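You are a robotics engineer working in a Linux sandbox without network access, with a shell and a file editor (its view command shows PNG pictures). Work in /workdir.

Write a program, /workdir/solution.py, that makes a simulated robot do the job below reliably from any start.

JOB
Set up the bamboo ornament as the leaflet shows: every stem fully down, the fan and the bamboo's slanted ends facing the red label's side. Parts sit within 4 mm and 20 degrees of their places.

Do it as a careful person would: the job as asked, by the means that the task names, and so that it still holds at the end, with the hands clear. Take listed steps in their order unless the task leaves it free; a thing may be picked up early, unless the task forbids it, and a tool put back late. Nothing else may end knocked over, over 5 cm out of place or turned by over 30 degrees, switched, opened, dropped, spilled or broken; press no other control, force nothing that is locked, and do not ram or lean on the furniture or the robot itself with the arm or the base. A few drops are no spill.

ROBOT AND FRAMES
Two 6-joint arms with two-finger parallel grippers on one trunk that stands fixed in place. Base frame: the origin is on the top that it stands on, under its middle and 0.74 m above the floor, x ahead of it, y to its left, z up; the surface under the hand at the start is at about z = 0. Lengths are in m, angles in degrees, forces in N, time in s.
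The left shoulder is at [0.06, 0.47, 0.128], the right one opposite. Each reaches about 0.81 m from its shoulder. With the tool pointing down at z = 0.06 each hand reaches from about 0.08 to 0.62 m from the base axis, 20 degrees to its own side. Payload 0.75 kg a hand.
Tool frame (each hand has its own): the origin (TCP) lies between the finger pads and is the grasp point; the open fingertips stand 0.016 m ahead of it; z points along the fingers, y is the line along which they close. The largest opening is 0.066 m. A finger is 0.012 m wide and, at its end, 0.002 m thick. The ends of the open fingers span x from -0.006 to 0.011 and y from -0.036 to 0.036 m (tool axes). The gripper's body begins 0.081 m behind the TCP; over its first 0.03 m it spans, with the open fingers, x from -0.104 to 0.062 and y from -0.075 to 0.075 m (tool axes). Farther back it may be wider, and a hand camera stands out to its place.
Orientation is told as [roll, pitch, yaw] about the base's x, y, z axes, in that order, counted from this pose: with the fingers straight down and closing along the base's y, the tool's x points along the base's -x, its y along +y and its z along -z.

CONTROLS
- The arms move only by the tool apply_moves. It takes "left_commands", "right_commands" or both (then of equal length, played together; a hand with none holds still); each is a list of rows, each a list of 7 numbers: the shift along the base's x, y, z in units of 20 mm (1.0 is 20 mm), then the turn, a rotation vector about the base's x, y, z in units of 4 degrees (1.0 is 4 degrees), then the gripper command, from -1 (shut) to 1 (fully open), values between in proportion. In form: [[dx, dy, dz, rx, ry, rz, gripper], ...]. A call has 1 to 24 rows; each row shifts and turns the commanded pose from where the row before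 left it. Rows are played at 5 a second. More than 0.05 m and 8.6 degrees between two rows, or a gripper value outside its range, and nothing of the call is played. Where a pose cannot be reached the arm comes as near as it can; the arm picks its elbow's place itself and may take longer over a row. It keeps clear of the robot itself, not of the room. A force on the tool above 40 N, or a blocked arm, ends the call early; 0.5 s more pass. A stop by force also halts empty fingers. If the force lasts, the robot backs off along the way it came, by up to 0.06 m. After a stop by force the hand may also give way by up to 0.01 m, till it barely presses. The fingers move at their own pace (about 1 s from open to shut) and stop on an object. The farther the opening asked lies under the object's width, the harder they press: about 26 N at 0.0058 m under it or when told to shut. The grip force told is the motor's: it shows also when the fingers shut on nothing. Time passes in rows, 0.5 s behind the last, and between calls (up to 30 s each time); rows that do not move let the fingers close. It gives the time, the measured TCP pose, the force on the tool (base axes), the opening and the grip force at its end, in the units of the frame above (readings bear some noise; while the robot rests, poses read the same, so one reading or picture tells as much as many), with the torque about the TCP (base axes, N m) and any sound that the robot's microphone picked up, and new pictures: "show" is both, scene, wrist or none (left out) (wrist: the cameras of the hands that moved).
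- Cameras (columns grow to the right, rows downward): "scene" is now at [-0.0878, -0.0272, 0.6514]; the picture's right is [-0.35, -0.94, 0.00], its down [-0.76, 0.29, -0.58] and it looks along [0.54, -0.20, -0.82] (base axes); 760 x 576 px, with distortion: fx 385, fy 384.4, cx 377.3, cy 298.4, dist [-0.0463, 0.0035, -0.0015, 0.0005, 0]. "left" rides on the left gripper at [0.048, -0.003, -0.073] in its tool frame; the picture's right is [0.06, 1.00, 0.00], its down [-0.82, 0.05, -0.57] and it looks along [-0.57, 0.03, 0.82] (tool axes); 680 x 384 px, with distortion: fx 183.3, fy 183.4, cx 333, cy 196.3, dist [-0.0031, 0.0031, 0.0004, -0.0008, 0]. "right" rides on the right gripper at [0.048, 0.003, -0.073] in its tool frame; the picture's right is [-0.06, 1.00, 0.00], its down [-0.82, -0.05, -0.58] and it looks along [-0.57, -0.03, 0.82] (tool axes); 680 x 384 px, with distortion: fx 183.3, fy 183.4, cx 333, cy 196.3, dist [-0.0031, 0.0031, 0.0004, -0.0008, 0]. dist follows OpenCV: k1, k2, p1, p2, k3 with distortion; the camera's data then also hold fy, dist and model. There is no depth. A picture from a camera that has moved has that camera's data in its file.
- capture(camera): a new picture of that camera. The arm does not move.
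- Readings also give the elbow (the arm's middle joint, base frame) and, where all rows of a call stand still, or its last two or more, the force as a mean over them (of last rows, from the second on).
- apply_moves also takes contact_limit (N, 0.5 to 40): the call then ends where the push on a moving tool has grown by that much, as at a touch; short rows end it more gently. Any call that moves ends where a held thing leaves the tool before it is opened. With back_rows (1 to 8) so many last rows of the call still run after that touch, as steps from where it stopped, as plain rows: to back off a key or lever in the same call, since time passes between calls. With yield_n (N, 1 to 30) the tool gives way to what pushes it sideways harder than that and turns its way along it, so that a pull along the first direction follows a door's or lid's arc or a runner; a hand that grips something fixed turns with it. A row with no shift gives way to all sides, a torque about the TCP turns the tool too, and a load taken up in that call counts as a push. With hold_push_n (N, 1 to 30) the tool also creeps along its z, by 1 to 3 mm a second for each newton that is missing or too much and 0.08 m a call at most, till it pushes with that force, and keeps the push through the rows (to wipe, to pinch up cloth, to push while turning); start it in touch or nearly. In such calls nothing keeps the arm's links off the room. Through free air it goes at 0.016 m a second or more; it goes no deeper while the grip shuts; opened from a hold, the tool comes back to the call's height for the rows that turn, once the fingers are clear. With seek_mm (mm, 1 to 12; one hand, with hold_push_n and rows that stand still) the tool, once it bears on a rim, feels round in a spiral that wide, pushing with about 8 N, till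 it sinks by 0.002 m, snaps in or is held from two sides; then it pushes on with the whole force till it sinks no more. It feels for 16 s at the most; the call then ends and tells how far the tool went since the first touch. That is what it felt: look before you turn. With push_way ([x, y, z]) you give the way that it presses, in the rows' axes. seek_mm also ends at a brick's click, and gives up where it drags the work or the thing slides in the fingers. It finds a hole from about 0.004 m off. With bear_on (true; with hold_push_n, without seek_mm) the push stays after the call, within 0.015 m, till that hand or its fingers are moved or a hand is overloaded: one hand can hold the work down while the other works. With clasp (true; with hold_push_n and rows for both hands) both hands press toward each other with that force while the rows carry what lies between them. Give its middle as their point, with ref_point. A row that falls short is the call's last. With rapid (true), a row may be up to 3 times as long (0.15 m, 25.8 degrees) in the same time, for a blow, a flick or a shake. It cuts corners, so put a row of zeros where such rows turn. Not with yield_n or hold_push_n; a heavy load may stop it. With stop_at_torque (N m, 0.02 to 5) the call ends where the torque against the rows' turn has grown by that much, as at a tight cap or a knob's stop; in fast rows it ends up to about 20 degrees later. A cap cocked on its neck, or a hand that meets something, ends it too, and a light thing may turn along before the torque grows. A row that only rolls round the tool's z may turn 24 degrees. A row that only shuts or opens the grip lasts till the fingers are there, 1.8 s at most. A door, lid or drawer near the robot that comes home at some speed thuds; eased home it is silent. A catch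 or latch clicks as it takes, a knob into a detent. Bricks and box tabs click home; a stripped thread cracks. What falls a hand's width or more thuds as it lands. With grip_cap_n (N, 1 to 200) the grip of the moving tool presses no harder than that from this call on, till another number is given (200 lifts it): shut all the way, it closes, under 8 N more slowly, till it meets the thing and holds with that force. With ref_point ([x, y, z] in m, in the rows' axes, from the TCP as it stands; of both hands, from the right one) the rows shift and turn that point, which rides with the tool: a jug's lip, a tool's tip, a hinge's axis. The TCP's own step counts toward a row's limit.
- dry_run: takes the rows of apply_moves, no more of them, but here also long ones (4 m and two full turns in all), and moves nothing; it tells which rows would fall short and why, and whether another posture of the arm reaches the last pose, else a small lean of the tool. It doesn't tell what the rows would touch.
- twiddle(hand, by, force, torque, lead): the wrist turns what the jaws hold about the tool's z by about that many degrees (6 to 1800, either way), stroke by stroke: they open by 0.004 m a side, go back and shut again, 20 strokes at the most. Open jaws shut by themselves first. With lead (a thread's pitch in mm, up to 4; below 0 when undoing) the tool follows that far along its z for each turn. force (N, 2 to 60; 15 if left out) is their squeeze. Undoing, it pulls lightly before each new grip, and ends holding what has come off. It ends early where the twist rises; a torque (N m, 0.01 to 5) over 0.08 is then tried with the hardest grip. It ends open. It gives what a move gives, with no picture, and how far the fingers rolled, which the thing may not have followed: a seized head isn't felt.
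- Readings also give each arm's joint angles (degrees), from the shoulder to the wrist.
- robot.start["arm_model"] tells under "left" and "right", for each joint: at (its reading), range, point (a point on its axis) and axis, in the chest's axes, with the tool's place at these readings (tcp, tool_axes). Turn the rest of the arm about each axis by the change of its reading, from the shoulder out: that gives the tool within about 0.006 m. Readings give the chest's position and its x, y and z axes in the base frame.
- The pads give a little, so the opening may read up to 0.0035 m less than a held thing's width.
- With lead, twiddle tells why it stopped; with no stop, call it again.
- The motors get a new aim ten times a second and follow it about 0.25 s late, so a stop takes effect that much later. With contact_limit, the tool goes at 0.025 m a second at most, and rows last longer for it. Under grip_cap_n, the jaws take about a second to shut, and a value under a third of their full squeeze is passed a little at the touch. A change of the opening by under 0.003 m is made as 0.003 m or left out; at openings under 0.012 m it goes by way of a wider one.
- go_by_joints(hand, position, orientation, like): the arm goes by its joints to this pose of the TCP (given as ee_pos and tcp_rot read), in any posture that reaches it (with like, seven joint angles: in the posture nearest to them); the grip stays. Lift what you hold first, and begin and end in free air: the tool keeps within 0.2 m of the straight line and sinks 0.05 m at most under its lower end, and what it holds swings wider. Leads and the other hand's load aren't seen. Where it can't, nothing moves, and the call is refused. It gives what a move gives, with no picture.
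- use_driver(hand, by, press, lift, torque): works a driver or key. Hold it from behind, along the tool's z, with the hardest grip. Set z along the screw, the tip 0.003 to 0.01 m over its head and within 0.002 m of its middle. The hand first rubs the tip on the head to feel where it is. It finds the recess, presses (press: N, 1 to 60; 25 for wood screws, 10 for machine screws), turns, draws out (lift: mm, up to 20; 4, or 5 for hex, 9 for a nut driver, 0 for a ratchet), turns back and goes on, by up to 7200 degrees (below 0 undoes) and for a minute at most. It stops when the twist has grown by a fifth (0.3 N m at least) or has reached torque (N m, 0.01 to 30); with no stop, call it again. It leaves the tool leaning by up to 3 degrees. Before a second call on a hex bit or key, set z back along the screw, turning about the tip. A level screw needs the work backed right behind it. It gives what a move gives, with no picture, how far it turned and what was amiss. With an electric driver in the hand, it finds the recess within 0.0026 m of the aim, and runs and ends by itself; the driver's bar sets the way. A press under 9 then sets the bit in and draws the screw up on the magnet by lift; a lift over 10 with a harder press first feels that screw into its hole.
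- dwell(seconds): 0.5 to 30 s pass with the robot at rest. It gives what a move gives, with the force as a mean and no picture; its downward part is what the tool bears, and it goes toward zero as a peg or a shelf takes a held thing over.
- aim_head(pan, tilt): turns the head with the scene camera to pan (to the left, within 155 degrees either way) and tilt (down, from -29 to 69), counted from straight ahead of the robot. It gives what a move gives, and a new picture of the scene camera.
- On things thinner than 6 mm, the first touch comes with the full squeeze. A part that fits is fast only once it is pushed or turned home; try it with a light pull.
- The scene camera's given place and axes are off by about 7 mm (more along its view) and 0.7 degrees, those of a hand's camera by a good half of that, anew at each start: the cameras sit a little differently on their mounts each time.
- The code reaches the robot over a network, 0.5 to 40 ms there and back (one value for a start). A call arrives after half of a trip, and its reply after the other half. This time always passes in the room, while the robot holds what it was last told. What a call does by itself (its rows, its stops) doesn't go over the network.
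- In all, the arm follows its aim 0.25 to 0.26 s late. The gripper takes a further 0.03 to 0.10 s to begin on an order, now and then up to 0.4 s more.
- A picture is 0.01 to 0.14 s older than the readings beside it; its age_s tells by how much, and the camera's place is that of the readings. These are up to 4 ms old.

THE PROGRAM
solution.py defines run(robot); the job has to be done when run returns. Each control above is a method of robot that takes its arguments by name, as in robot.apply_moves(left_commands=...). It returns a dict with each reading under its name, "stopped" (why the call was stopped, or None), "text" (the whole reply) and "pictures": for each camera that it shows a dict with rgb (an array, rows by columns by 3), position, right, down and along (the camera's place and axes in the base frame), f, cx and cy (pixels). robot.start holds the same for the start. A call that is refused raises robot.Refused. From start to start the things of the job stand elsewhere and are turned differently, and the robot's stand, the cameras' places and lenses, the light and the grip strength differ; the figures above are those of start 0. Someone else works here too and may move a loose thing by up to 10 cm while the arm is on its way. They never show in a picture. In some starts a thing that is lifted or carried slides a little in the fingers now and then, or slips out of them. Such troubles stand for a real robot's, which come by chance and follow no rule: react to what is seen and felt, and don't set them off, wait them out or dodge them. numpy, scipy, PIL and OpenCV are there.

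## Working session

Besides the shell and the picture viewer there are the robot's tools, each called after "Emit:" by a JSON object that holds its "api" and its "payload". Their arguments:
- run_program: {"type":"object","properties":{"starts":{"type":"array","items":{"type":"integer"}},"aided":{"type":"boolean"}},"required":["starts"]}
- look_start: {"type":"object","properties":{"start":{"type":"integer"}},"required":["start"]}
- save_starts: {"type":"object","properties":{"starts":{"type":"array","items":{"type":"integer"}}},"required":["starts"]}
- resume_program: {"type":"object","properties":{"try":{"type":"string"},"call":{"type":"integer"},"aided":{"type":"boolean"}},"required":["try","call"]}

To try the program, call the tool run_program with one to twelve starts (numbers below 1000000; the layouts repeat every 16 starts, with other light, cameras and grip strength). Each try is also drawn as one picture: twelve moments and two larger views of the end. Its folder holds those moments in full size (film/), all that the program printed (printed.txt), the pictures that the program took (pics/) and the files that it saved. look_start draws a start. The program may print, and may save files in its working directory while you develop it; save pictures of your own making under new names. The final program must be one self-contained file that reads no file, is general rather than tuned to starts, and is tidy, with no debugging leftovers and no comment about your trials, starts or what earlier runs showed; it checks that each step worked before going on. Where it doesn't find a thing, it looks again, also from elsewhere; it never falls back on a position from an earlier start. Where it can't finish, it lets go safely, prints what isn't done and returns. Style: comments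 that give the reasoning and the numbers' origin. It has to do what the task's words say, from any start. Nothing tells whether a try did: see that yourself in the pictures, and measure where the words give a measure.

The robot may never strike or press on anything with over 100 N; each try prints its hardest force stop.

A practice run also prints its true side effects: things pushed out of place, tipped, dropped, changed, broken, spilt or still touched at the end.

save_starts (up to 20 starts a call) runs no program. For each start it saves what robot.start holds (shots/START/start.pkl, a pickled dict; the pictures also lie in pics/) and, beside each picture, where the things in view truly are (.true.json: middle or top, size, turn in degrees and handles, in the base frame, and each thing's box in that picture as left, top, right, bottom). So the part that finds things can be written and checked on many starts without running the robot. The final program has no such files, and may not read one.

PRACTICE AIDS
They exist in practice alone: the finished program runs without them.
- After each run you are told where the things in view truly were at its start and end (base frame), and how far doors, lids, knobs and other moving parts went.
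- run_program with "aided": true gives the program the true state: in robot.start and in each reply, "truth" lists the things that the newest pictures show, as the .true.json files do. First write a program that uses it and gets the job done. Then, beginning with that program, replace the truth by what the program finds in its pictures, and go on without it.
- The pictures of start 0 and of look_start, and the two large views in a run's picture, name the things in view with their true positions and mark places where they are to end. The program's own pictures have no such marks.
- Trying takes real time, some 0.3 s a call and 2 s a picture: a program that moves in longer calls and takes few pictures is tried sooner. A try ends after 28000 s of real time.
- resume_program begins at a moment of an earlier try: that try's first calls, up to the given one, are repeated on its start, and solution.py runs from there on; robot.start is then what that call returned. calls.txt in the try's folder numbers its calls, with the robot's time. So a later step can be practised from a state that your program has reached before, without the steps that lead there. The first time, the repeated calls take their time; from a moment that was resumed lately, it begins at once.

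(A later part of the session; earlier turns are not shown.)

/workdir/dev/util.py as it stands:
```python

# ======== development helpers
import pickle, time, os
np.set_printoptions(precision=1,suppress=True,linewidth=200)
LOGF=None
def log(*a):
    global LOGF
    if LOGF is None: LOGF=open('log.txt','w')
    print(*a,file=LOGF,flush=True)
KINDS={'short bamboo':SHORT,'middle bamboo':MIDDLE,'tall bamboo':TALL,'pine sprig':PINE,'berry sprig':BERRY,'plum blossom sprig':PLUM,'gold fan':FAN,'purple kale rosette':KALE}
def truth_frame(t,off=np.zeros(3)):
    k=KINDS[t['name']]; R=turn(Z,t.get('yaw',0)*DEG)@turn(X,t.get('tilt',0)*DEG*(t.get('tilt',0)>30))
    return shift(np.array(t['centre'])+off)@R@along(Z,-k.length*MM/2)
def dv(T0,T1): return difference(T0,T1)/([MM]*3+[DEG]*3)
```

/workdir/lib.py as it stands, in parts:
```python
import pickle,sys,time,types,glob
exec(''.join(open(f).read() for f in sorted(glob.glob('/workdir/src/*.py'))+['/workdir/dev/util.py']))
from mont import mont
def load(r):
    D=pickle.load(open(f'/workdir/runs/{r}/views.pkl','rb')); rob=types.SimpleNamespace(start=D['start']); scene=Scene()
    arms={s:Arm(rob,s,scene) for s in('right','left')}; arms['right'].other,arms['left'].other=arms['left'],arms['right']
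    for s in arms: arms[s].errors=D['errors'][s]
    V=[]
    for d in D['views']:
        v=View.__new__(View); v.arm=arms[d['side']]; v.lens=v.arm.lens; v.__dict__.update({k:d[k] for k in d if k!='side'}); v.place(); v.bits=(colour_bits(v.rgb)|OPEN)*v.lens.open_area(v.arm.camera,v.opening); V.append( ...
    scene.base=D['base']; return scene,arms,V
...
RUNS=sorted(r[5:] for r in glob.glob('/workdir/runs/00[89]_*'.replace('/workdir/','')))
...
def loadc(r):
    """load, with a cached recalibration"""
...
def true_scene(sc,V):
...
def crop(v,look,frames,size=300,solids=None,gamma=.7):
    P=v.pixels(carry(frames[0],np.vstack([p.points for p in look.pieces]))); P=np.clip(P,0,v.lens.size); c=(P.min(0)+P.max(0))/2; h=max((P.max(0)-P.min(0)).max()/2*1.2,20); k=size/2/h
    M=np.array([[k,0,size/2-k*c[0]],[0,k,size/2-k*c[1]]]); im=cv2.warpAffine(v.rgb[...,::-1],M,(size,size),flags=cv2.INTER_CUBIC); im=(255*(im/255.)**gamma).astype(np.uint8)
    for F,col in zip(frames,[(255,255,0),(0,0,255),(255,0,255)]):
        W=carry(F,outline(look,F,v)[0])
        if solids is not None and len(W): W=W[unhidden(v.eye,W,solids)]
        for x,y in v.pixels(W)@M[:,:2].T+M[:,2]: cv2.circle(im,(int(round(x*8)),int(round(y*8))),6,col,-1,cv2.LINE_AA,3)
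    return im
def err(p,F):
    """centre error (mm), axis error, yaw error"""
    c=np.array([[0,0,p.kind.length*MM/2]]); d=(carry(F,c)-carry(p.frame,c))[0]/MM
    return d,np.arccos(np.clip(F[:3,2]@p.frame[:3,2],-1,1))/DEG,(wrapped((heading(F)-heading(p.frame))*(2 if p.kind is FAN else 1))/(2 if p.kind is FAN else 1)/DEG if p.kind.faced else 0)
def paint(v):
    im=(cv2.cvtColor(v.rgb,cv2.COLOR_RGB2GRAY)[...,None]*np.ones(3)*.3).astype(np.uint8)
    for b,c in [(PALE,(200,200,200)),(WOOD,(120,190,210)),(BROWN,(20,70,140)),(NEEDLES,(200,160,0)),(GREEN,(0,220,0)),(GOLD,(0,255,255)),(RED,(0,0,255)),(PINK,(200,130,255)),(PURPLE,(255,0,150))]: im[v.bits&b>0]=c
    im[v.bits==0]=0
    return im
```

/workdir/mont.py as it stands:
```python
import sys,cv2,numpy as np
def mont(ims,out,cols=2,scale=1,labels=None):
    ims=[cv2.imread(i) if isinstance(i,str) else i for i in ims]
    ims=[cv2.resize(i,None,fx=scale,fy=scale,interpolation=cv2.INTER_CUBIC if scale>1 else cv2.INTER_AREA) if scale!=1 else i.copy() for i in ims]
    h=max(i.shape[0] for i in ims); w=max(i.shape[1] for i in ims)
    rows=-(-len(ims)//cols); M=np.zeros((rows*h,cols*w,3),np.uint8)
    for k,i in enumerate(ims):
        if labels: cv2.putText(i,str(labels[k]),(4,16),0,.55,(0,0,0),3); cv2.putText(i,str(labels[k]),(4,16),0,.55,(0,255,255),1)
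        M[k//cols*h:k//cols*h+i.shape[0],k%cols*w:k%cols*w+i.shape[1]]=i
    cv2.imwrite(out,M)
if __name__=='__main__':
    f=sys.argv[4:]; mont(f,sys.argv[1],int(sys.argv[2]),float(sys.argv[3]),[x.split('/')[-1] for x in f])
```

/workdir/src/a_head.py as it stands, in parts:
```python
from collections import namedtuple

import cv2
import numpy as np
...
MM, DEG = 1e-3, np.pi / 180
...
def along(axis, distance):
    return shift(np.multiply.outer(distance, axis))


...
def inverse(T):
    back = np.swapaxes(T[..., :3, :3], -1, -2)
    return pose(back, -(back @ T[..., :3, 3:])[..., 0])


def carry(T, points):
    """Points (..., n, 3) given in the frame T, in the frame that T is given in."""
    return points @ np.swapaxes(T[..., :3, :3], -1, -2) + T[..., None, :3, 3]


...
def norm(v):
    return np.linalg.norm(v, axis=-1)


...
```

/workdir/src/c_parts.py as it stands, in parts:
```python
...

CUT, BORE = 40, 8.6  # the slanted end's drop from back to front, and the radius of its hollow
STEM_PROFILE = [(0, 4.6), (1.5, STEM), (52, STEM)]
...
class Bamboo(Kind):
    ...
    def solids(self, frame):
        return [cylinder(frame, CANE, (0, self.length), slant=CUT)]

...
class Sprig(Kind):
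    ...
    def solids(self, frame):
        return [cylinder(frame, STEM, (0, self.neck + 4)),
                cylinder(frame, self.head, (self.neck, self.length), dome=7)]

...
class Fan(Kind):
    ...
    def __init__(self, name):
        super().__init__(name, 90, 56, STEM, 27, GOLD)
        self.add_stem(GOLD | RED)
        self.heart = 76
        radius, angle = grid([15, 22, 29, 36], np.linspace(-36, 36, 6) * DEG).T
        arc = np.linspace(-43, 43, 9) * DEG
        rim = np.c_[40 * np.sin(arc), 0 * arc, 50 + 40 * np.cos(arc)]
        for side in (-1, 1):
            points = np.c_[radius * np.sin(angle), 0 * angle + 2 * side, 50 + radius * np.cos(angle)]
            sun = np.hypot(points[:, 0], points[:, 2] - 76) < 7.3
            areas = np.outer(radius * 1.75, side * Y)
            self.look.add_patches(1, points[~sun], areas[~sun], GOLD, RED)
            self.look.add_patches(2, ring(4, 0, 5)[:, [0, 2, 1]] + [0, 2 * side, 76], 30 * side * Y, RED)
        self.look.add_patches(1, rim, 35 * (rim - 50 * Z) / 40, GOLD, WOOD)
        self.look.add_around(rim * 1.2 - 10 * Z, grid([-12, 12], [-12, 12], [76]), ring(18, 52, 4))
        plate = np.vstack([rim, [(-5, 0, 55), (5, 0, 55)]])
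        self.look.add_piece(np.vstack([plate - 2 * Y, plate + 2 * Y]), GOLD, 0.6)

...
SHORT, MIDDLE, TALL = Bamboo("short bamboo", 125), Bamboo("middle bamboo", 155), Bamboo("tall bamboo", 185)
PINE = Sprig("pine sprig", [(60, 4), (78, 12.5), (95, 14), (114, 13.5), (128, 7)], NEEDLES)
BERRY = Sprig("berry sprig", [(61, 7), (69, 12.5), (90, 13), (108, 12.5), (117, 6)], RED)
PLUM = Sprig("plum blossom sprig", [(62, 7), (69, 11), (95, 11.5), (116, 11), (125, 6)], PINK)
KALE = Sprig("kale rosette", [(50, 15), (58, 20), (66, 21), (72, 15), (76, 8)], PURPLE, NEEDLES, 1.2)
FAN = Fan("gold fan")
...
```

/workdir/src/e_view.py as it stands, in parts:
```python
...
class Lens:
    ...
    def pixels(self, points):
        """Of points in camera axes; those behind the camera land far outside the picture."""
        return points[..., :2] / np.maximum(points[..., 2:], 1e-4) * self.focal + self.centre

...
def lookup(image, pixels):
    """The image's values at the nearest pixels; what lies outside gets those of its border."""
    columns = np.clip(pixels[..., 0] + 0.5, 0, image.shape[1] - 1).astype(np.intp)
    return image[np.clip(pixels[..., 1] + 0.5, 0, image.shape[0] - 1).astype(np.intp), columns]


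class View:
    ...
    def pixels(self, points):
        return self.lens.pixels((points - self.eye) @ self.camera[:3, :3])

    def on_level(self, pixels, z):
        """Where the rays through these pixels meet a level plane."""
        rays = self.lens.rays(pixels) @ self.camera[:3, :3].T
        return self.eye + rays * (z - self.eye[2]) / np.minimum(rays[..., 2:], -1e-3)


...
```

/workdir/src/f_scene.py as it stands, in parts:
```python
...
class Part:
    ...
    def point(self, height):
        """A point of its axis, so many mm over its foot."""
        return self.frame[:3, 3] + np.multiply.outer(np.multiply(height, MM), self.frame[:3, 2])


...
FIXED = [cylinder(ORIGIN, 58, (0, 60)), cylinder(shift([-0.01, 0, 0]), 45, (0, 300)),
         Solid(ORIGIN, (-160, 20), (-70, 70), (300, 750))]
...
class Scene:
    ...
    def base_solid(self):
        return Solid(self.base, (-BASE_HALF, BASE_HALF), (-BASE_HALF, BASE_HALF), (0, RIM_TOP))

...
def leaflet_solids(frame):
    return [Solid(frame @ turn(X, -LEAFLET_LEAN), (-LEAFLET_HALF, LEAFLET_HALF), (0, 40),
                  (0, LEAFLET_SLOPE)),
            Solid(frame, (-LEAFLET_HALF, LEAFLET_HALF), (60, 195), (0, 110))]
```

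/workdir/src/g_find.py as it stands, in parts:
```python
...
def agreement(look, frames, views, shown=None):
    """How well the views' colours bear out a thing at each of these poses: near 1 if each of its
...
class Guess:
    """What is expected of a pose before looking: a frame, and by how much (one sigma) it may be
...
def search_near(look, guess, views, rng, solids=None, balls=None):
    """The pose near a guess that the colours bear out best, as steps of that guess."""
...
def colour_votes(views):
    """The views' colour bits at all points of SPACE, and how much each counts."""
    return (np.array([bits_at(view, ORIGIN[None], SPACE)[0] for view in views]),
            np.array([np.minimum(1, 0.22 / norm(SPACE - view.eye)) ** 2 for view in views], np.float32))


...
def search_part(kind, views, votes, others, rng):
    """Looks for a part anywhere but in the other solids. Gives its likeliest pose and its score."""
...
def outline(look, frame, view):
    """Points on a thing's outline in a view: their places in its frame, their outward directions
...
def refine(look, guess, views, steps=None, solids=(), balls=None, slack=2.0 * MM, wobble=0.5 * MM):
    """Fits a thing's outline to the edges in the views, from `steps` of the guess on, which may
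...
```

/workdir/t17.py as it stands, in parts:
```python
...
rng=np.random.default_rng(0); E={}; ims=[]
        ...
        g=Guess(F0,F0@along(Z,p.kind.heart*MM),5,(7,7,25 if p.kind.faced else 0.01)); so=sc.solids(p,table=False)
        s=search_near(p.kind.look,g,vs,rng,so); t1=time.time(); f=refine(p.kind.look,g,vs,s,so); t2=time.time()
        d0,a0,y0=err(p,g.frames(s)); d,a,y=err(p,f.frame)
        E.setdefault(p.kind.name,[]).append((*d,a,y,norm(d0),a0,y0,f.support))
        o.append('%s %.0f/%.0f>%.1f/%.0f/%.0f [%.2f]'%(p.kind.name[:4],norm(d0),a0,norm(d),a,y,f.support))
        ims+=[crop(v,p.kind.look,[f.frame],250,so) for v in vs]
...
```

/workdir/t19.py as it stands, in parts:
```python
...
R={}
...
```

```bash
cd /workdir; python - <<'EOF'
p='src/c_parts.py'; s=open(p).read()
s=s.replace("CUT, BORE = 40, 8.6 ","CUT, BORE = 40, 9.0 ")
s=s.replace("(114, 13.5), (128, 7)], NEEDLES)","(114, 13.5), (126, 6)], NEEDLES)")
s=s.replace("[(61, 7), (69, 12.5), (90, 13), (108, 12.5), (117, 6)]","[(61, 6), (68, 12.8), (90, 13), (103, 12.5), (115, 5)]")
s=s.replace("[(62, 7), (69, 11), (95, 11.5), (116, 11), (125, 6)]","[(62, 5), (69, 10.5), (95, 11), (116, 10.5), (124, 5)]")
s=s.replace("[(50, 15), (58, 20), (66, 21), (72, 15), (76, 8)]","[(50, 14.5), (58, 20.7), (66, 21.5), (73, 15.5), (77, 8)]")
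s=s.replace("rim = np.c_[40 * np.sin(arc), 0 * arc, 50 + 40 * np.cos(arc)]","rim = np.c_[39 * np.sin(arc), 0 * arc, 50 + 39 * np.cos(arc)]")
s=s.replace("[(-5, 0, 55), (5, 0, 55)]","[(-4, 0, 55.5), (4, 0, 55.5)]").replace("plate - 2 * Y, plate + 2 * Y]), GOLD, 0.6","plate - 1.7 * Y, plate + 1.7 * Y]), GOLD, 0.5")
open(p,'w').write(s)
p='dev/util.py'; s=open(p).read()
s=s.replace("@R@along(Z,-k.length*MM/2)","@R@along(Z,-TRUE_LEN.get(k,k.length)*MM/2)")
s=s.replace("def truth_frame","TRUE_LEN={PINE:128,BERRY:118,PLUM:125,KALE:76,FAN:90}\ndef truth_frame")
open(p,'w').write(s)
p='src/g_find.py'; s=open(p).read()
s+='''def locate(look, guess, views, rng, solids=(), balls=None):
    """The best fit near a guess: by colour first, then by outline. That has false minima, mostly
    in a bamboo's turn, so it is shaken up a few times."""
    def fit_from(steps):
        return refine(look, guess, views, steps, solids, balls)

    def merit(fit):
        return fit.support - 0.004 * (fit.steps ** 2).sum()

    best = max(fit_from(np.zeros(6)), fit_from(search_near(look, guess, views, rng, solids, balls)), key=merit)
    for _ in range(8):
        loose = rng.multivariate_normal(np.zeros(6), best.doubt)
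        best = max(best, fit_from(best.steps + np.clip(8 * loose, -1, 1)), key=merit)
    return best


'''
open(p,'w').write(s)
p='t17.py'; s=open(p).read()
s=s.replace("s=search_near(p.kind.look,g,vs,rng,so); t1=time.time(); f=refine(p.kind.look,g,vs,s,so)","s=np.zeros(6); t1=time.time(); f=locate(p.kind.look,g,vs,rng,so)")
s=s.replace("%.0f/%.0f>","").replace("norm(d0),a0,norm(d)","norm(d)")
open(p,'w').write(s)
EOF
python t19.py; python t17.py
```

```text
('bamboo', np.float64(0.15), 0) -60:-0.4(0.6) -54:-0.2(0.3) -48:-0.2(0.4) -42:0.0(0.6) -36:0.0(0.6) -30:0.0(0.6) -24:0.0(0.6) -18:0.0(0.6) -12:0.0(0.6) -6:0.2(0.7)
('bamboo', np.float64(0.2), 1) -36:0.3(0.5) -30:0.0(0.5) -24:0.0(0.6) -18:0.0(0.5) -12:0.3(0.5)
('bamboo', np.float64(0.3), 0) -42:0.3(0.5) -36:0.3(0.4) -30:0.2(0.6) -24:0.2(0.7) -18:0.3(0.7) -12:0.3(0.6) -6:0.4(0.6)
('berry sprig', np.float64(0.15), 0) 18:0.6(0.4) 24:0.0(0.0) 30:0.0(0.0) 36:0.0(0.0) 42:0.0(0.0) 48:0.0(0.4)
('berry sprig', np.float64(1.8), 0) 60:-0.9(2.7) 66:-0.3(1.5) 72:0.0(0.9) 78:0.0(1.0) 84:-0.2(0.9) 90:0.0(1.0) 96:0.0(1.1) 102:-0.5(1.2) 108:-0.7(0.8) 114:-0.5(0.7)
('gold fan', np.float64(0.15), 0) 18:0.3(0.4) 24:0.0(0.4) 30:0.0(0.4) 36:0.0(0.4) 42:0.0(0.5) 48:0.0(0.5)
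('gold fan', np.float64(0.5), 0) 54:-0.9(1.0) 60:-0.4(0.5) 66:-0.3(0.4) 72:-0.1(0.4) 78:0.0(0.9) 84:-0.9(1.4)
('kale rosette', np.float64(0.15), 0) 0:0.0(0.4) 6:0.0(0.3) 12:0.0(0.3) 18:0.0(0.3) 24:0.0(0.3) 30:0.0(0.3) 36:0.0(0.3)
('kale rosette', np.float64(1.2), 0) 48:-0.3(1.0) 54:-0.2(0.7) 60:0.4(0.6) 66:0.6(1.1) 72:0.2(0.7)
('pine sprig', np.float64(0.15), 0) 0:0.0(0.3) 6:0.0(0.3) 12:0.0(0.2) 18:0.0(0.0) 24:0.0(0.0) 30:0.0(0.0) 36:0.0(0.0) 42:0.0(0.0) 48:0.0(0.5)
('pine sprig', np.float64(1.8), 0) 60:0.0(0.8) 66:0.3(1.4) 72:0.4(1.7) 78:0.4(1.7) 84:-0.6(1.5) 90:-0.3(1.3) 96:-0.6(1.8) 102:-0.4(1.3) 108:-0.4(1.7) 114:0.6(2.0) 120:-1.7(1.8) 126:-2.3(1.5)
('plum blossom sprig', np.float64(0.15), 0) 18:0.4(0.6) 24:0.0(0.3) 30:0.0(0.4) 36:0.0(0.0) 42:0.0(0.4) 48:0.0(0.6)
('plum blossom sprig', np.float64(1.8), 0) 60:-1.9(2.7) 66:-0.8(2.7) 72:-0.3(2.1) 78:-0.4(1.7) 84:-0.9(1.8) 90:-0.3(2.0) 96:-0.4(1.7) 102:-0.5(1.7) 108:-0.6(1.9) 114:0.0(1.9) 120:-1.6(2.8)
32 shor 0.8/1/1 [0.88]; midd 3.0/0/19 [0.76]; tall 0.7/1/-2 [0.78]; pine 7.2/12/0 [0.19]; pine 0.5/0/0 [0.95]; plum 0.9/0/0 [0.82]; berr 1.4/0/0 [0.98]; kale 2.2/1/0 [0.97]; gold 1.3/1/-4 [0.79] 0.00 0.51
33 shor 1.6/1/0 [0.75]; midd 5.0/6/2 [0.68]; tall 0.7/1/-2 [0.72]; pine 2.1/0/0 [0.83]; pine 4.6/0/0 [0.80]; plum 1.7/14/0 [0.91]; berr 1.4/6/0 [0.98]; kale 1.2/0/0 [0.95]; gold 1.7/1/4 [0.88] 0.00 0.48
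34 midd 1.6/0/-0 [0.82]; tall 1.0/1/-1 [0.73]; pine 0.5/1/0 [0.92]; pine 1.7/0/0 [0.82]; plum 2.5/0/0 [0.90]; berr 1.5/0/0 [0.98]; kale 0.5/0/0 [0.99]; gold 0.7/2/-5 [0.74] 0.00 0.37
35 shor 1.1/1/-0 [0.64]; midd 1.5/0/-1 [0.67]; tall 2.0/0/-2 [0.69]; pine 1.5/0/0 [0.77]; pine 4.1/1/0 [0.90]; plum 2.6/0/0 [0.87]; berr 2.1/1/0 [0.97]; kale 1.4/0/0 [1.00]; gold 1.3/2/2 [0.92] 0.00 0.47
36 shor 1.2/0/1 [0.75]; midd 1.0/0/-1 [0.70]; tall 2.6/0/-1 [0.71]; pine 9.5/4/0 [1.00]; pine 1.7/0/0 [0.90]; plum 1.3/1/0 [0.93]; berr 1.6/1/0 [0.94]; kale 2.1/0/0 [1.00]; gold 0.6/1/4 [0.79] 0.00 0.45
37 shor 2.6/0/2 [0.82]; midd 1.1/0/-1 [0.85]; tall 1.9/0/-1 [0.82]; pine 2.0/1/0 [0.84]; pine 15.4/19/0 [0.40]; plum 2.9/0/0 [0.85]; berr 2.3/0/0 [0.99]; kale 13.3/10/0 [0.16]; gold 1.2/1/-4 [0.79] 0.00 0.44
38 shor 0.5/1/0 [0.73]; midd 1.0/1/-1 [0.70]; tall 1.5/0/-3 [0.68]; pine 0.4/0/0 [0.88]; pine 0.8/0/0 [0.86]; plum 1.5/2/0 [0.85]; berr 0.7/0/0 [0.98]; kale 1.6/0/0 [1.00] 0.00 0.42
39 shor 4.9/1/-1 [0.73]; tall 3.3/0/-3 [0.67]; pine 4.2/6/0 [0.82]; pine 0.7/0/0 [0.88]; plum 0.9/0/0 [0.81]; berr 1.2/1/0 [0.98]; kale 2.0/35/0 [0.80]; gold 2.9/1/-3 [0.83] 0.00 0.47
40 shor 2.8/3/1 [0.78]; midd 4.1/1/15 [0.79]; tall 2.9/2/-1 [0.76]; pine 3.2/2/0 [0.82]; pine 1.1/1/0 [0.83]; plum 1.9/0/0 [0.93]; berr 0.9/0/0 [0.98]; kale 2.1/0/0 [0.98]; gold 2.6/1/3 [0.89] 0.00 0.31
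41 shor 2.8/1/2 [0.56]; midd 2.8/1/-1 [0.65]; tall 4.2/1/2 [0.62]; pine 0.9/1/0 [0.91]; pine 4.0/1/0 [0.95]; plum 2.5/0/0 [0.89]; berr 2.0/0/0 [0.98]; kale 2.8/0/0 [0.98]; gold 3.0/2/-4 [0.82] 0.00 0.47
42 shor 2.9/2/0 [0.73]; midd 2.1/0/-1 [0.79]; tall 2.7/0/-2 [0.70]; pine 1.4/0/0 [0.91]; pine 1.8/1/0 [0.69]; plum 2.6/2/0 [0.93]; berr 2.2/1/0 [0.96]; kale 3.0/0/0 [1.00]; gold 2.0/1/2 [0.96] 0.00 0.51
43 shor 0.8/0/-1 [0.74]; midd 1.4/0/2 [0.75]; tall 0.5/0/-3 [0.77]; pine 3.2/2/0 [0.86]; pine 1.4/0/0 [0.90]; plum 0.6/0/0 [0.87]; berr 1.7/0/0 [0.96]; kale 15.9/4/0 [0.39]; gold 1.2/1/2 [0.86] 0.00 0.47
44 shor 1.6/1/2 [0.72]; midd 1.1/0/1 [0.81]; tall 0.9/1/1 [0.73]; pine 2.9/1/0 [0.82]; pine 2.3/1/0 [0.94]; plum 1.5/0/0 [0.87]; berr 1.2/0/0 [0.98]; kale 1.5/0/0 [1.00]; gold 4.8/2/3 [0.82] 0.00 0.41
45 shor 1.7/0/1 [0.67]; midd 2.8/0/-1 [0.77]; tall 2.1/0/-2 [0.70]; pine 0.6/0/0 [0.90]; pine 0.2/1/0 [0.92]; plum 0.5/0/0 [0.96]; berr 0.6/0/0 [0.98]; kale 2.7/1/0 [0.98]; gold 2.9/1/4 [0.89] 0.00 0.45
46 shor 0.7/0/0 [0.73]; midd 1.1/0/-2 [0.70]; tall 1.2/1/-2 [0.55]; pine 1.7/2/0 [0.85]; pine 1.3/1/0 [0.87]; plum 1.0/1/0 [0.90]; berr 1.5/0/0 [1.00]; kale 1.2/0/0 [0.99]; gold 0.6/0/2 [0.93] 0.00 0.37
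47 shor 0.9/1/2 [0.70]; midd 1.2/0/-3 [0.91]; tall 1.4/0/-2 [0.78]; pine 0.3/1/0 [0.89]; pine 1.0/1/0 [0.92]; plum 1.8/0/0 [0.85]; berr 1.6/0/0 [0.98]; kale 0.8/1/0 [1.00]; gold 0.4/1/-5 [0.89] 0.00 0.25
short bamboo median [ 0.1  0.2 -0.1  0.6  0.7  3.7  4.1 -1.   0.7] mad [1.4 0.7 0.5 0.5 1.  2.  2.4 6.2 0. ]
middle bamboo median [ 0.6  0.2 -0.5  0.3 -1.1  4.5  5.  -0.1  0.8] mad [1.5 0.5 0.6 0.2 1.4 2.5 1.6 8.1 0.1]
tall bamboo median [ 0.2 -0.1 -0.5  0.3 -1.9  5.1  4.5 -7.5  0.7] mad [ 1.9  1.   0.7  0.3  0.9  2.1  3.7 11.7  0.1]
pine sprig median [ 0.1  0.1 -0.2  0.7  0.   6.1  4.7  0.   0.9] mad [1.3 0.9 0.6 0.5 0.  2.3 2.2 0.  0.1]
plum blossom sprig median [ 0.4 -0.  -0.6  0.4  0.   4.6  4.2  0.   0.9] mad [1.3 0.8 0.6 0.2 0.  1.9 3.5 0.  0. ]
berry sprig median [ 0.  -0.2 -0.6  0.4  0.   3.7  5.2  0.   1. ] mad [1.2 0.5 0.7 0.3 0.  1.8 2.6 0.  0. ]
kale rosette median [1.  0.3 0.2 0.4 0.  5.  3.6 0.  1. ] mad [1.7 1.2 0.9 0.3 0.  1.7 1.9 0.  0. ]
gold fan median [ 1.   0.3 -0.1  1.3  1.9  4.6  4.4 -0.1  0.9] mad [ 1.5  0.7  0.4  0.3  3.   1.9  1.4 11.1  0.1]
```

```bash
cd /workdir; python - <<'EOF'
p='src/e_view.py'; s=open(p).read()
s=s.replace('''    def on_level(self, pixels, z):''','''    def without(self, parts):
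        """This view with these parts blanked out, so that their colours speak for nothing else."""
        rest = copy(self)
        rest.bits = self.bits.copy()
        for part in parts:
            for piece in part.kind.look.pieces:
                points = carry(inverse(self.camera) @ part.frame, piece.points)
                points = points[points[:, 2] > 20 * MM]
                if len(points) > 2:
                    hull = cv2.convexHull(self.lens.pixels(points).round().astype(np.int32))
                    spare = (2 * MM + 2 * piece.rough) * self.lens.focal[0] / points[:, 2].mean() + 1
                    cv2.fillConvexPoly(rest.bits, hull, 0)
                    cv2.polylines(rest.bits, [hull], True, 0, int(2 * spare))
        return rest

    def on_level(self, pixels, z):''')
open(p,'w').write(s)
p='src/a_head.py'; s=open(p).read()
s=s.replace("from collections import namedtuple\n","from collections import namedtuple\nfrom copy import copy\n")
open(p,'w').write(s)
EOF
cat > t15.py <<'EOF'
from lib import *
rng=np.random.default_rng(0)
def best_views(views,frame,kind,n):
    pts=carry(frame,along(Z,np.linspace(20,kind.length,5)*MM)[:,:3,3])
    w=[(lookup(v.bits,v.pixels(pts))>0).mean()/norm(v.eye-pts[2]) for v in views]
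    return [views[i] for i in np.argsort(w)[::-1][:n] if w[i]>0]
for r in (RUNS if len(sys.argv)<2 else [x for x in RUNS if x[-2:] in sys.argv]):
    sc,arms,V=loadc(r); true_scene(sc,V); S0=S=[v for v in V if v.tag=='survey']; t0=time.time()
    others=[sc.base_solid()]+leaflet_solids(sc.leaflet)+FIXED; o=[]
    for k in (TALL,MIDDLE,SHORT,KALE,BERRY,PLUM,PINE,PINE,FAN,PINE,BERRY,KALE,FAN,SHORT,PLUM):
        res=search_part(k,S,colour_votes(S),others,rng)
        if res[0] is None: o.append(k.name[:4]+' none'); continue
        F,a=res; g=Guess(F,F@along(Z,k.heart*MM),5,(7,7,25 if k.faced else 0.01))
        f=locate(k.look,g,best_views(S0,F,k,5),rng,others); F=f.frame; a2=agreement(k.look,F[None],S)[0]
        p=min([p for p in sc.parts if p.kind is k],key=lambda p:norm(p.point(50)-F[:3,3])); d,t,y=err(p,F); others+=k.solids(F)
        S=[v.without([Part(k,F)]) for v in S]
        o.append('%s %.0f/%.0f/%.0f [%.2f %.2f %.2f]'%(k.name[:4],norm(d),t,y,a,a2,f.support))
    print(r[-2:],'; '.join(o[:9])); print('      extra','; '.join(x[:4]+x[x.find('['):] for x in o[9:]),'%.1fs'%(time.time()-t0))
EOF
(python t15.py 32 33 34 35 36 37 38 39 > /tmp/a.txt & python t15.py 40 41 42 43 44 45 46 47 > /tmp/b.txt; wait; cat /tmp/a.txt /tmp/b.txt)
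```

```text
32 tall 3/3/2 [0.72 0.58 0.72]; midd 1/1/-4 [0.71 0.58 0.67]; shor 2/2/2 [0.78 0.54 0.67]; kale 1/0/0 [0.39 0.10 0.95]; berr 2/0/0 [0.55 0.47 0.84]; plum 2/0/0 [0.44 0.25 0.73]; pine 0/2/0 [0.78 0.72 0.83]; pine 1/2/0 [0.80 0.78 0.84]; gold 2/2/-1 [0.48 0.24 0.67]
      extra pinee; berr[0.45 0.32 0.31]; kalee; gold[-0.11 -0.19 0.12]; shore; plum[-0.41 -0.78 0.30] 10.9s
33 tall 1/0/2 [0.64 0.52 0.69]; midd 0/1/-4 [0.53 0.43 0.71]; shor 2/2/1 [0.62 0.57 0.70]; kale 1/0/0 [0.47 0.18 0.97]; berr 1/6/0 [0.71 0.62 0.83]; plum 1/16/0 [0.54 0.46 0.86]; pine 1/2/0 [0.69 0.65 0.78]; pine 2/2/0 [0.63 0.56 0.89]; gold 663/88/-59 [0.26 0.18 0.18]
      extra pine[-0.24 -0.35 0.38]; berr[0.22 0.16 0.19]; kale[-0.22 -0.47 0.27]; gold[0.63 0.07 0.67]; shore; plume 10.8s
34 tall 1/1/2 [0.34 0.23 0.66]; midd 1/1/-2 [0.36 0.21 0.64]; shor 28/3/-110 [0.22 0.03 0.28]; kale 1/1/0 [0.39 0.09 0.89]; berr 1/0/0 [0.76 0.66 0.84]; plum 1/0/0 [0.59 0.39 0.74]; pine 1/0/0 [0.62 0.53 0.85]; pine 2/1/0 [0.57 0.49 0.97]; gold 307/27/-78 [-0.14 -0.48 0.35]
      extra pine[-0.17 -0.17 0.09]; berr[0.16 0.08 0.31]; kale[-0.33 -0.48 0.16]; gold[0.03 -0.25 0.14]; shore; plume 11.7s
35 tall 7/6/-3 [0.70 0.58 0.66]; midd 58/14/-28 [0.62 0.46 0.41]; shor 64/5/118 [0.70 0.66 0.68]; kale 5/3/0 [0.42 -0.36 0.92]; berr 2/7/0 [0.53 0.39 0.83]; plum 3/2/0 [0.45 0.31 0.73]; pine 2/1/0 [0.77 0.72 0.88]; pine 1/2/0 [0.66 0.60 0.84]; gold 634/64/12 [0.20 0.10 0.07]
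      extra pinee; berr[0.14 0.15 0.19]; kalee; gold[0.21 -0.02 0.17]; shor[0.26 0.18 0.31]; plum[-0.42 -0.71 0.29] 13.5s
36 tall 2/1/4 [0.58 0.55 0.63]; midd 1/1/-1 [0.60 0.54 0.70]; shor 4/10/-15 [0.77 0.54 0.66]; kale 2/1/0 [0.37 0.16 0.98]; berr 1/0/0 [0.60 0.50 0.78]; plum 1/1/0 [0.66 0.51 0.78]; pine 1/1/0 [0.71 0.61 0.80]; pine 2/4/0 [0.18 -0.01 0.84]; gold 657/67/43 [0.27 -0.00 0.09]
      extra pinee; berr[0.35 0.14 0.15]; kalee; gold[0.40 0.31 0.14]; shore; plum[-0.33 -0.58 0.39] 10.7s
37 tall 2/1/2 [0.76 0.50 0.65]; midd 2/1/-3 [0.52 0.41 0.72]; shor 1/2/2 [0.61 0.20 0.58]; kale 2/0/0 [0.44 0.20 0.99]; berr 2/1/0 [0.64 0.53 0.80]; plum 4/0/0 [0.64 0.41 0.82]; pine 2/179/0 [0.78 0.72 0.80]; pine 2/0/0 [0.76 0.65 0.80]; gold 306/33/-50 [-0.01 -0.43 0.34]
      extra pine[-0.18 -0.20 0.15]; berr[0.44 0.29 0.34]; kalee; gold[0.11 -0.07 0.28]; shore; plum[-0.30 -0.42 0.40] 11.0s
38 tall 3/2/3 [0.66 0.52 0.61]; midd 1/0/-3 [0.57 0.49 0.65]; shor 2/2/3 [0.56 0.43 0.57]; kale 1/0/0 [0.45 0.34 0.99]; berr 1/0/0 [0.66 0.55 0.81]; plum 2/0/0 [0.51 0.38 0.75]; pine 0/1/0 [0.67 0.59 0.77]; pine 3/3/0 [0.36 0.33 0.81]; gold 2/3/-4 [0.28 -0.06 0.56]
      extra pinee; berr[0.24 0.21 0.12]; kale[-0.50 -0.55 0.23]; gold[-0.22 -0.23 0.13]; shore; plum[-0.44 -0.68 0.21] 11.3s
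39 tall 2/0/-0 [0.31 0.13 0.52]; midd 1/1/-2 [0.33 0.14 0.65]; shor 35/14/-139 [0.50 0.41 0.23]; kale 25/88/0 [0.36 0.23 0.72]; berr 2/0/0 [0.56 0.43 0.77]; plum 2/1/0 [0.55 0.38 0.75]; pine 0/1/0 [0.69 0.64 0.82]; pine 1/1/0 [0.71 0.63 0.83]; gold 700/69/-84 [0.05 -0.01 0.15]
      extra pinee; berr[0.27 0.14 0.18]; kalee; gold[0.02 -0.02 0.23]; shore; plum[-0.30 -0.40 0.26] 10.4s
40 tall 1/1/-3 [0.73 0.65 0.77]; midd 1/0/-2 [0.68 0.63 0.72]; shor 17/1/102 [0.64 0.38 0.41]; kale 1/0/0 [0.39 -0.00 0.99]; berr 1/0/0 [0.61 0.50 0.79]; plum 2/1/0 [0.65 0.55 0.89]; pine 0/1/0 [0.79 0.73 0.85]; pine 1/1/0 [0.73 0.70 0.88]; gold 1/6/2 [0.60 0.28 0.74]
      extra pine[-0.09 -0.14 0.52]; berr[0.30 0.15 0.22]; kale[-0.26 -0.56 0.34]; gold[-0.07 -0.37 0.16]; shore; plum[-0.30 -0.36 0.35] 12.0s
41 tall 4/2/2 [0.68 0.53 0.58]; midd 3/0/-2 [0.59 0.54 0.61]; shor 17/17/129 [0.69 0.43 0.17]; kale 3/0/0 [0.45 0.24 0.98]; berr 2/0/0 [0.69 0.64 0.84]; plum 3/1/0 [0.67 0.57 0.86]; pine 57/160/0 [0.37 0.21 0.58]; pine 1/1/0 [0.66 0.58 0.91]; gold 3/4/-0 [0.46 0.12 0.51]
      extra pine[-0.15 -0.34 0.45]; berr[0.30 0.12 0.39]; kale[-0.16 -0.50 0.50]; gold[-0.15 -0.45 0.16]; shor[0.40 0.44 0.21]; plum[-0.24 -0.28 0.44] 17.9s
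42 tall 3/1/-2 [0.67 0.60 0.77]; midd 2/0/-3 [0.65 0.55 0.69]; shor 3/2/2 [0.60 0.51 0.65]; kale 2/0/0 [0.52 0.18 0.99]; berr 3/0/0 [0.66 0.55 0.85]; plum 4/2/0 [0.57 0.35 0.78]; pine 3/1/0 [0.70 0.63 0.93]; pine 1/1/0 [0.70 0.62 0.91]; gold 2/5/-0 [0.65 0.35 0.78]
      extra pine[-0.18 -0.19 0.80]; berr[0.16 -0.08 0.33]; kalee; gold[-0.26 -0.48 0.30]; shore; plum[-0.05 -0.19 0.37] 12.3s
43 tall 2/1/-1 [0.73 0.56 0.69]; midd 2/2/-4 [0.50 0.45 0.62]; shor 1/1/2 [0.49 0.27 0.65]; kale 34/25/0 [0.49 0.32 0.57]; berr 1/1/0 [0.53 0.36 0.81]; plum 2/3/0 [0.52 0.39 0.80]; pine 1/0/0 [0.71 0.67 0.91]; pine 1/1/0 [0.61 0.55 0.83]; gold 2/4/-3 [0.23 -0.21 0.49]
      extra pinee; berr[0.30 0.15 0.24]; kalee; gold[0.09 0.02 0.07]; shore; plum[-0.38 -0.59 0.32] 10.8s
44 tall 3/0/3 [0.47 0.35 0.69]; midd 1/1/1 [0.62 0.59 0.66]; shor 20/1/-94 [0.52 0.37 0.30]; kale 2/0/0 [0.39 0.23 0.98]; berr 2/0/0 [0.61 0.52 0.84]; plum 1/0/0 [0.57 0.46 0.76]; pine 2/1/0 [0.77 0.73 0.86]; pine 3/1/0 [0.64 0.58 0.95]; gold 843/60/-14 [-0.10 -0.19 0.25]
      extra pine[-0.28 -0.45 0.35]; berr[0.34 0.22 0.21]; kale[-0.40 -0.59 0.24]; gold[-0.00 -0.03 0.30]; shore; plum[-0.26 0.06 0.37] 12.6s
45 tall 3/2/1 [0.72 0.51 0.68]; midd 59/7/20 [0.52 0.26 0.25]; shor 62/1/118 [0.59 0.50 0.77]; kale 1/0/0 [0.62 0.37 0.99]; berr 1/0/0 [0.69 0.52 0.86]; plum 1/0/0 [0.51 0.40 0.75]; pine 2/1/0 [0.72 0.66 0.90]; pine 2/3/0 [0.51 0.45 0.89]; gold 0/0/0 [0.47 0.37 0.61]
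      extra pine[-0.24 -0.26 0.30]; berr[0.33 0.22 0.17]; kalee; gold[0.14 0.04 0.15]; shore; plum[-0.22 -0.29 0.45] 11.0s
46 tall 1/1/3 [0.48 0.41 0.64]; midd 2/2/-2 [0.69 0.60 0.69]; shor 4/1/2 [0.64 0.44 0.67]; kale 1/0/0 [0.45 0.05 0.92]; berr 1/0/0 [0.68 0.57 0.84]; plum 1/0/0 [0.53 0.44 0.82]; pine 1/1/0 [0.70 0.60 0.89]; pine 73/91/0 [0.59 0.56 0.93]; gold 717/42/-85 [0.47 0.46 0.13]
      extra pinee; berr[0.44 0.30 0.28]; kalee; gold[0.53 0.06 0.64]; shore; plum[-0.17 -0.17 0.24] 10.6s
47 tall 0/0/2 [0.45 0.35 0.60]; midd 1/1/-1 [0.60 0.47 0.66]; shor 28/4/-76 [0.62 0.46 0.23]; kale 1/0/0 [0.51 0.28 0.99]; berr 1/0/0 [0.61 0.42 0.81]; plum 2/1/0 [0.55 0.28 0.77]; pine 1/1/0 [0.81 0.77 0.87]; pine 0/1/0 [0.80 0.76 0.87]; gold 804/64/-66 [-0.02 -0.10 0.11]
      extra pinee; berr[0.51 0.41 0.32]; kalee; gold[0.06 -0.00 0.09]; shor[0.07 -0.18 0.17]; plum[-0.33 -0.40 0.25] 11.3s
```

```bash
cd /workdir; cat > t20.py <<'EOF'
from lib import *
ims=[]
K={'fan':FAN,'kale':KALE}[sys.argv[1]]
for r in RUNS[::2]:
    sc,arms,V=loadc(r); true_scene(sc,V)
    for p in sc.parts:
        if p.kind is not K: continue
        vs=sorted([v for v in V if (lookup(v.bits,v.pixels(p.point([55,88])))>0).all()],key=lambda v:norm(v.eye-p.point(70)))
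        for v in vs[:1]+vs[2:4]:
            ims.append(crop(v,K.look,[p.frame],190,gamma=1)); w=copy(v); w.rgb=paint(v)[...,::-1]; ims.append(crop(w,K.look,[p.frame],190,gamma=1))
mont(ims,'v/m.png',8,1)
EOF
python t20.py fan
```

```text
(no output)
```

View /workdir/v/m.png

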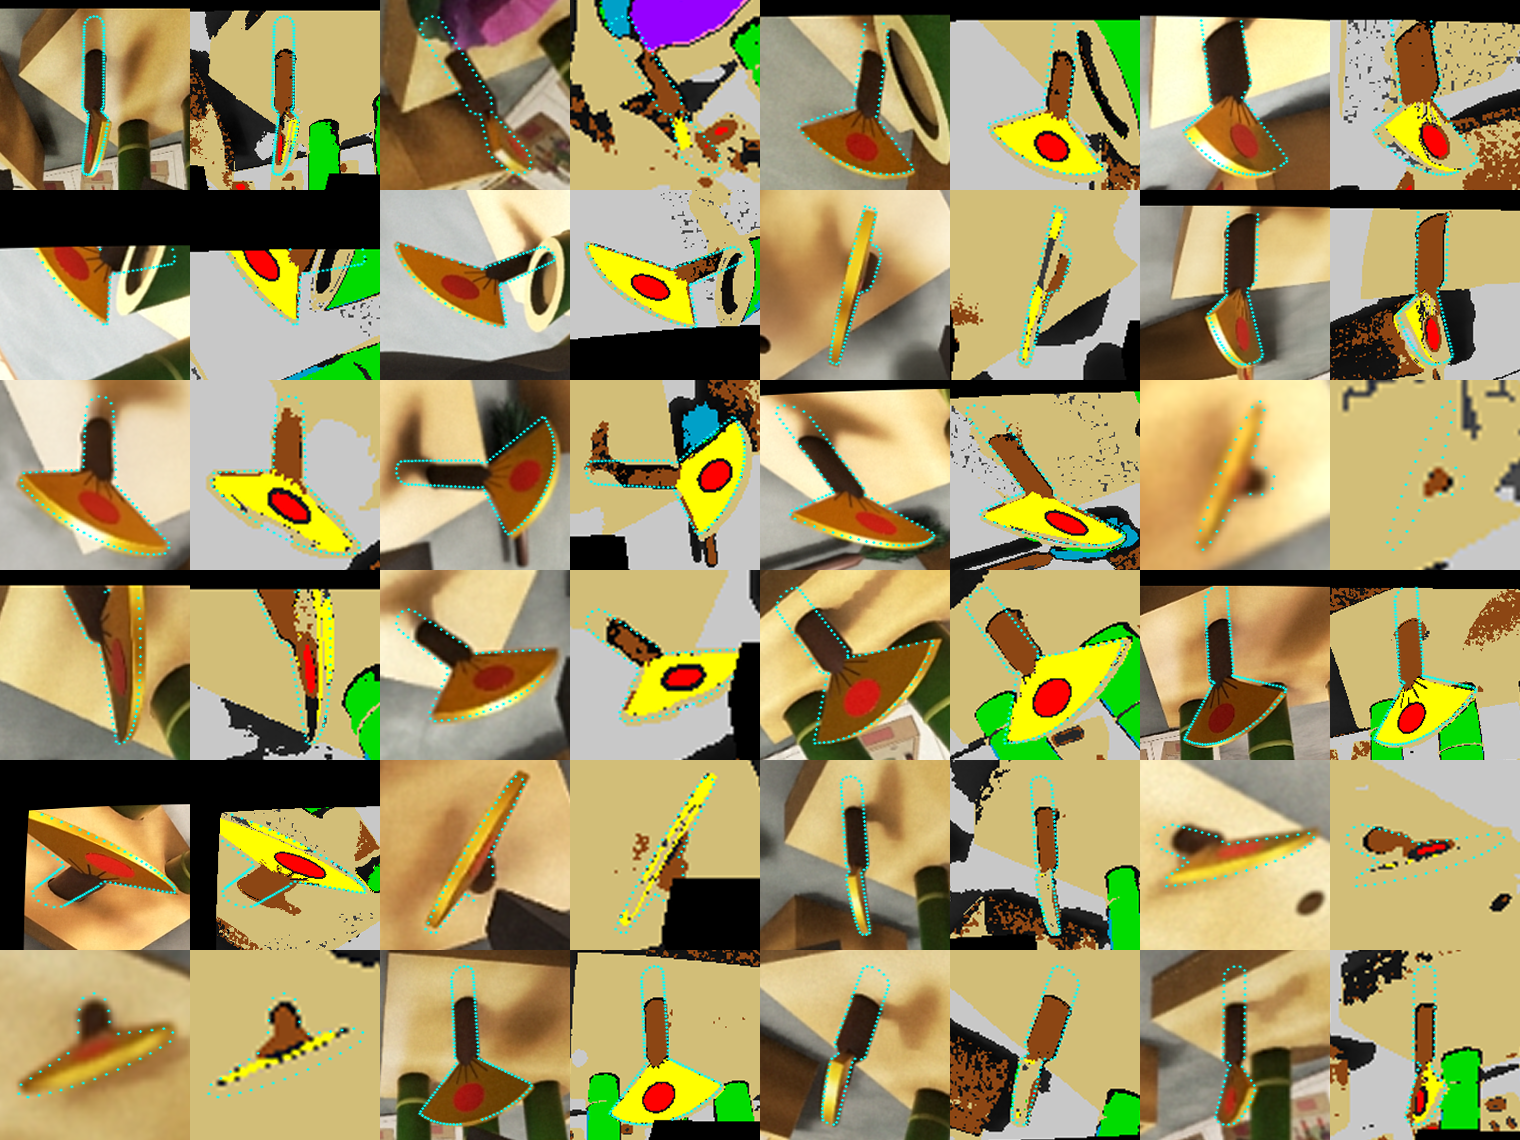

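```bash
cd /workdir; cat > t21.py <<'EOF'
from lib import *
for r in RUNS:
    D=pickle.load(open(f'runs/{r}/views.pkl','rb')); seen={}
    for i,v in enumerate(D['views']):
        for t in v['truth'] or []:
            n=t['name']; key=(tuple(np.round(np.array(t['centre'])*1000).astype(int).tolist()),t.get('yaw'),t.get('tilt'))
            L=seen.setdefault(n,[])
            if not any(norm(np.subtract(key[0],k[0]))<4 for k,_,_ in L): L.append((key,i,v['tag']))
    for n,L in seen.items():
        if len(L)>(2 if n=='pine sprig' else 1): print(r[-2:],n,L)
EOF
python t21.py; python t20.py kale
```

```text
32 pine sprig [(((382, -340, 15), 10.0, 90), 0, 'survey'), (((135, -268, 15), -168.0, 90), 0, 'survey'), (((396, -259, 15), 172.0, 90), 27, 'close pine sprig'), (((396, -249, 15), 171.0, 90), 28, 'close pine sprig')]
32 yellow plug [(((330, 336, 7), -90.0, 90), 0, 'survey'), (((330, 216, 7), -90.0, 90), 5, 'survey')]
33 yellow plug [(((380, 286, 7), -90.0, 90), 0, 'survey'), (((380, 166, 7), -90.0, 90), 3, 'survey')]
34 yellow plug [(((330, 286, 7), -90.0, 90), 0, 'survey'), (((330, 166, 7), -90.0, 90), 5, 'survey')]
35 yellow plug [(((380, 286, 7), -90.0, 90), 0, 'survey'), (((380, 166, 7), -90.0, 90), 2, 'survey')]
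36 yellow plug [(((330, 336, 7), -90.0, 90), 0, 'survey'), (((330, 216, 7), -90.0, 90), 8, 'survey')]
37 purple kale rosette [(((369, 122, 38), -60.0, 0), 0, 'survey'), (((429, 85, 14), -125.0, 76), 23, 'close kale rosette')]
37 yellow plug [(((330, 336, 7), -90.0, 90), 0, 'survey'), (((330, 216, 7), -90.0, 90), 5, 'survey')]
38 yellow plug [(((380, 336, 7), -90.0, 90), 0, 'survey'), (((380, 216, 7), -90.0, 90), 10, 'survey')]
39 yellow plug [(((380, 336, 7), -90.0, 90), 0, 'survey'), (((380, 216, 7), -90.0, 90), 3, 'survey')]
40 yellow plug [(((380, 336, 7), -90.0, 90), 0, 'survey'), (((380, 216, 7), -90.0, 90), 3, 'survey')]
41 yellow plug [(((380, 286, 7), -90.0, 90), 0, 'survey'), (((380, 166, 7), -90.0, 90), 2, 'survey')]
42 yellow plug [(((380, 286, 7), -90.0, 90), 0, 'survey'), (((380, 166, 7), -90.0, 90), 3, 'survey')]
43 yellow plug [(((330, 336, 7), -90.0, 90), 0, 'survey'), (((330, 216, 7), -90.0, 90), 3, 'survey')]
44 yellow plug [(((330, 336, 7), -90.0, 90), 0, 'survey'), (((330, 216, 7), -90.0, 90), 7, 'survey')]
45 yellow plug [(((380, 336, 7), -90.0, 90), 0, 'survey'), (((380, 216, 7), -90.0, 90), 5, 'survey')]
46 yellow plug [(((330, 336, 7), -90.0, 90), 0, 'survey'), (((330, 216, 7), -90.0, 90), 4, 'survey')]
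47 yellow plug [(((330, 336, 7), -90.0, 90), 0, 'survey'), (((330, 216, 7), -90.0, 90), 5, 'survey')]
```

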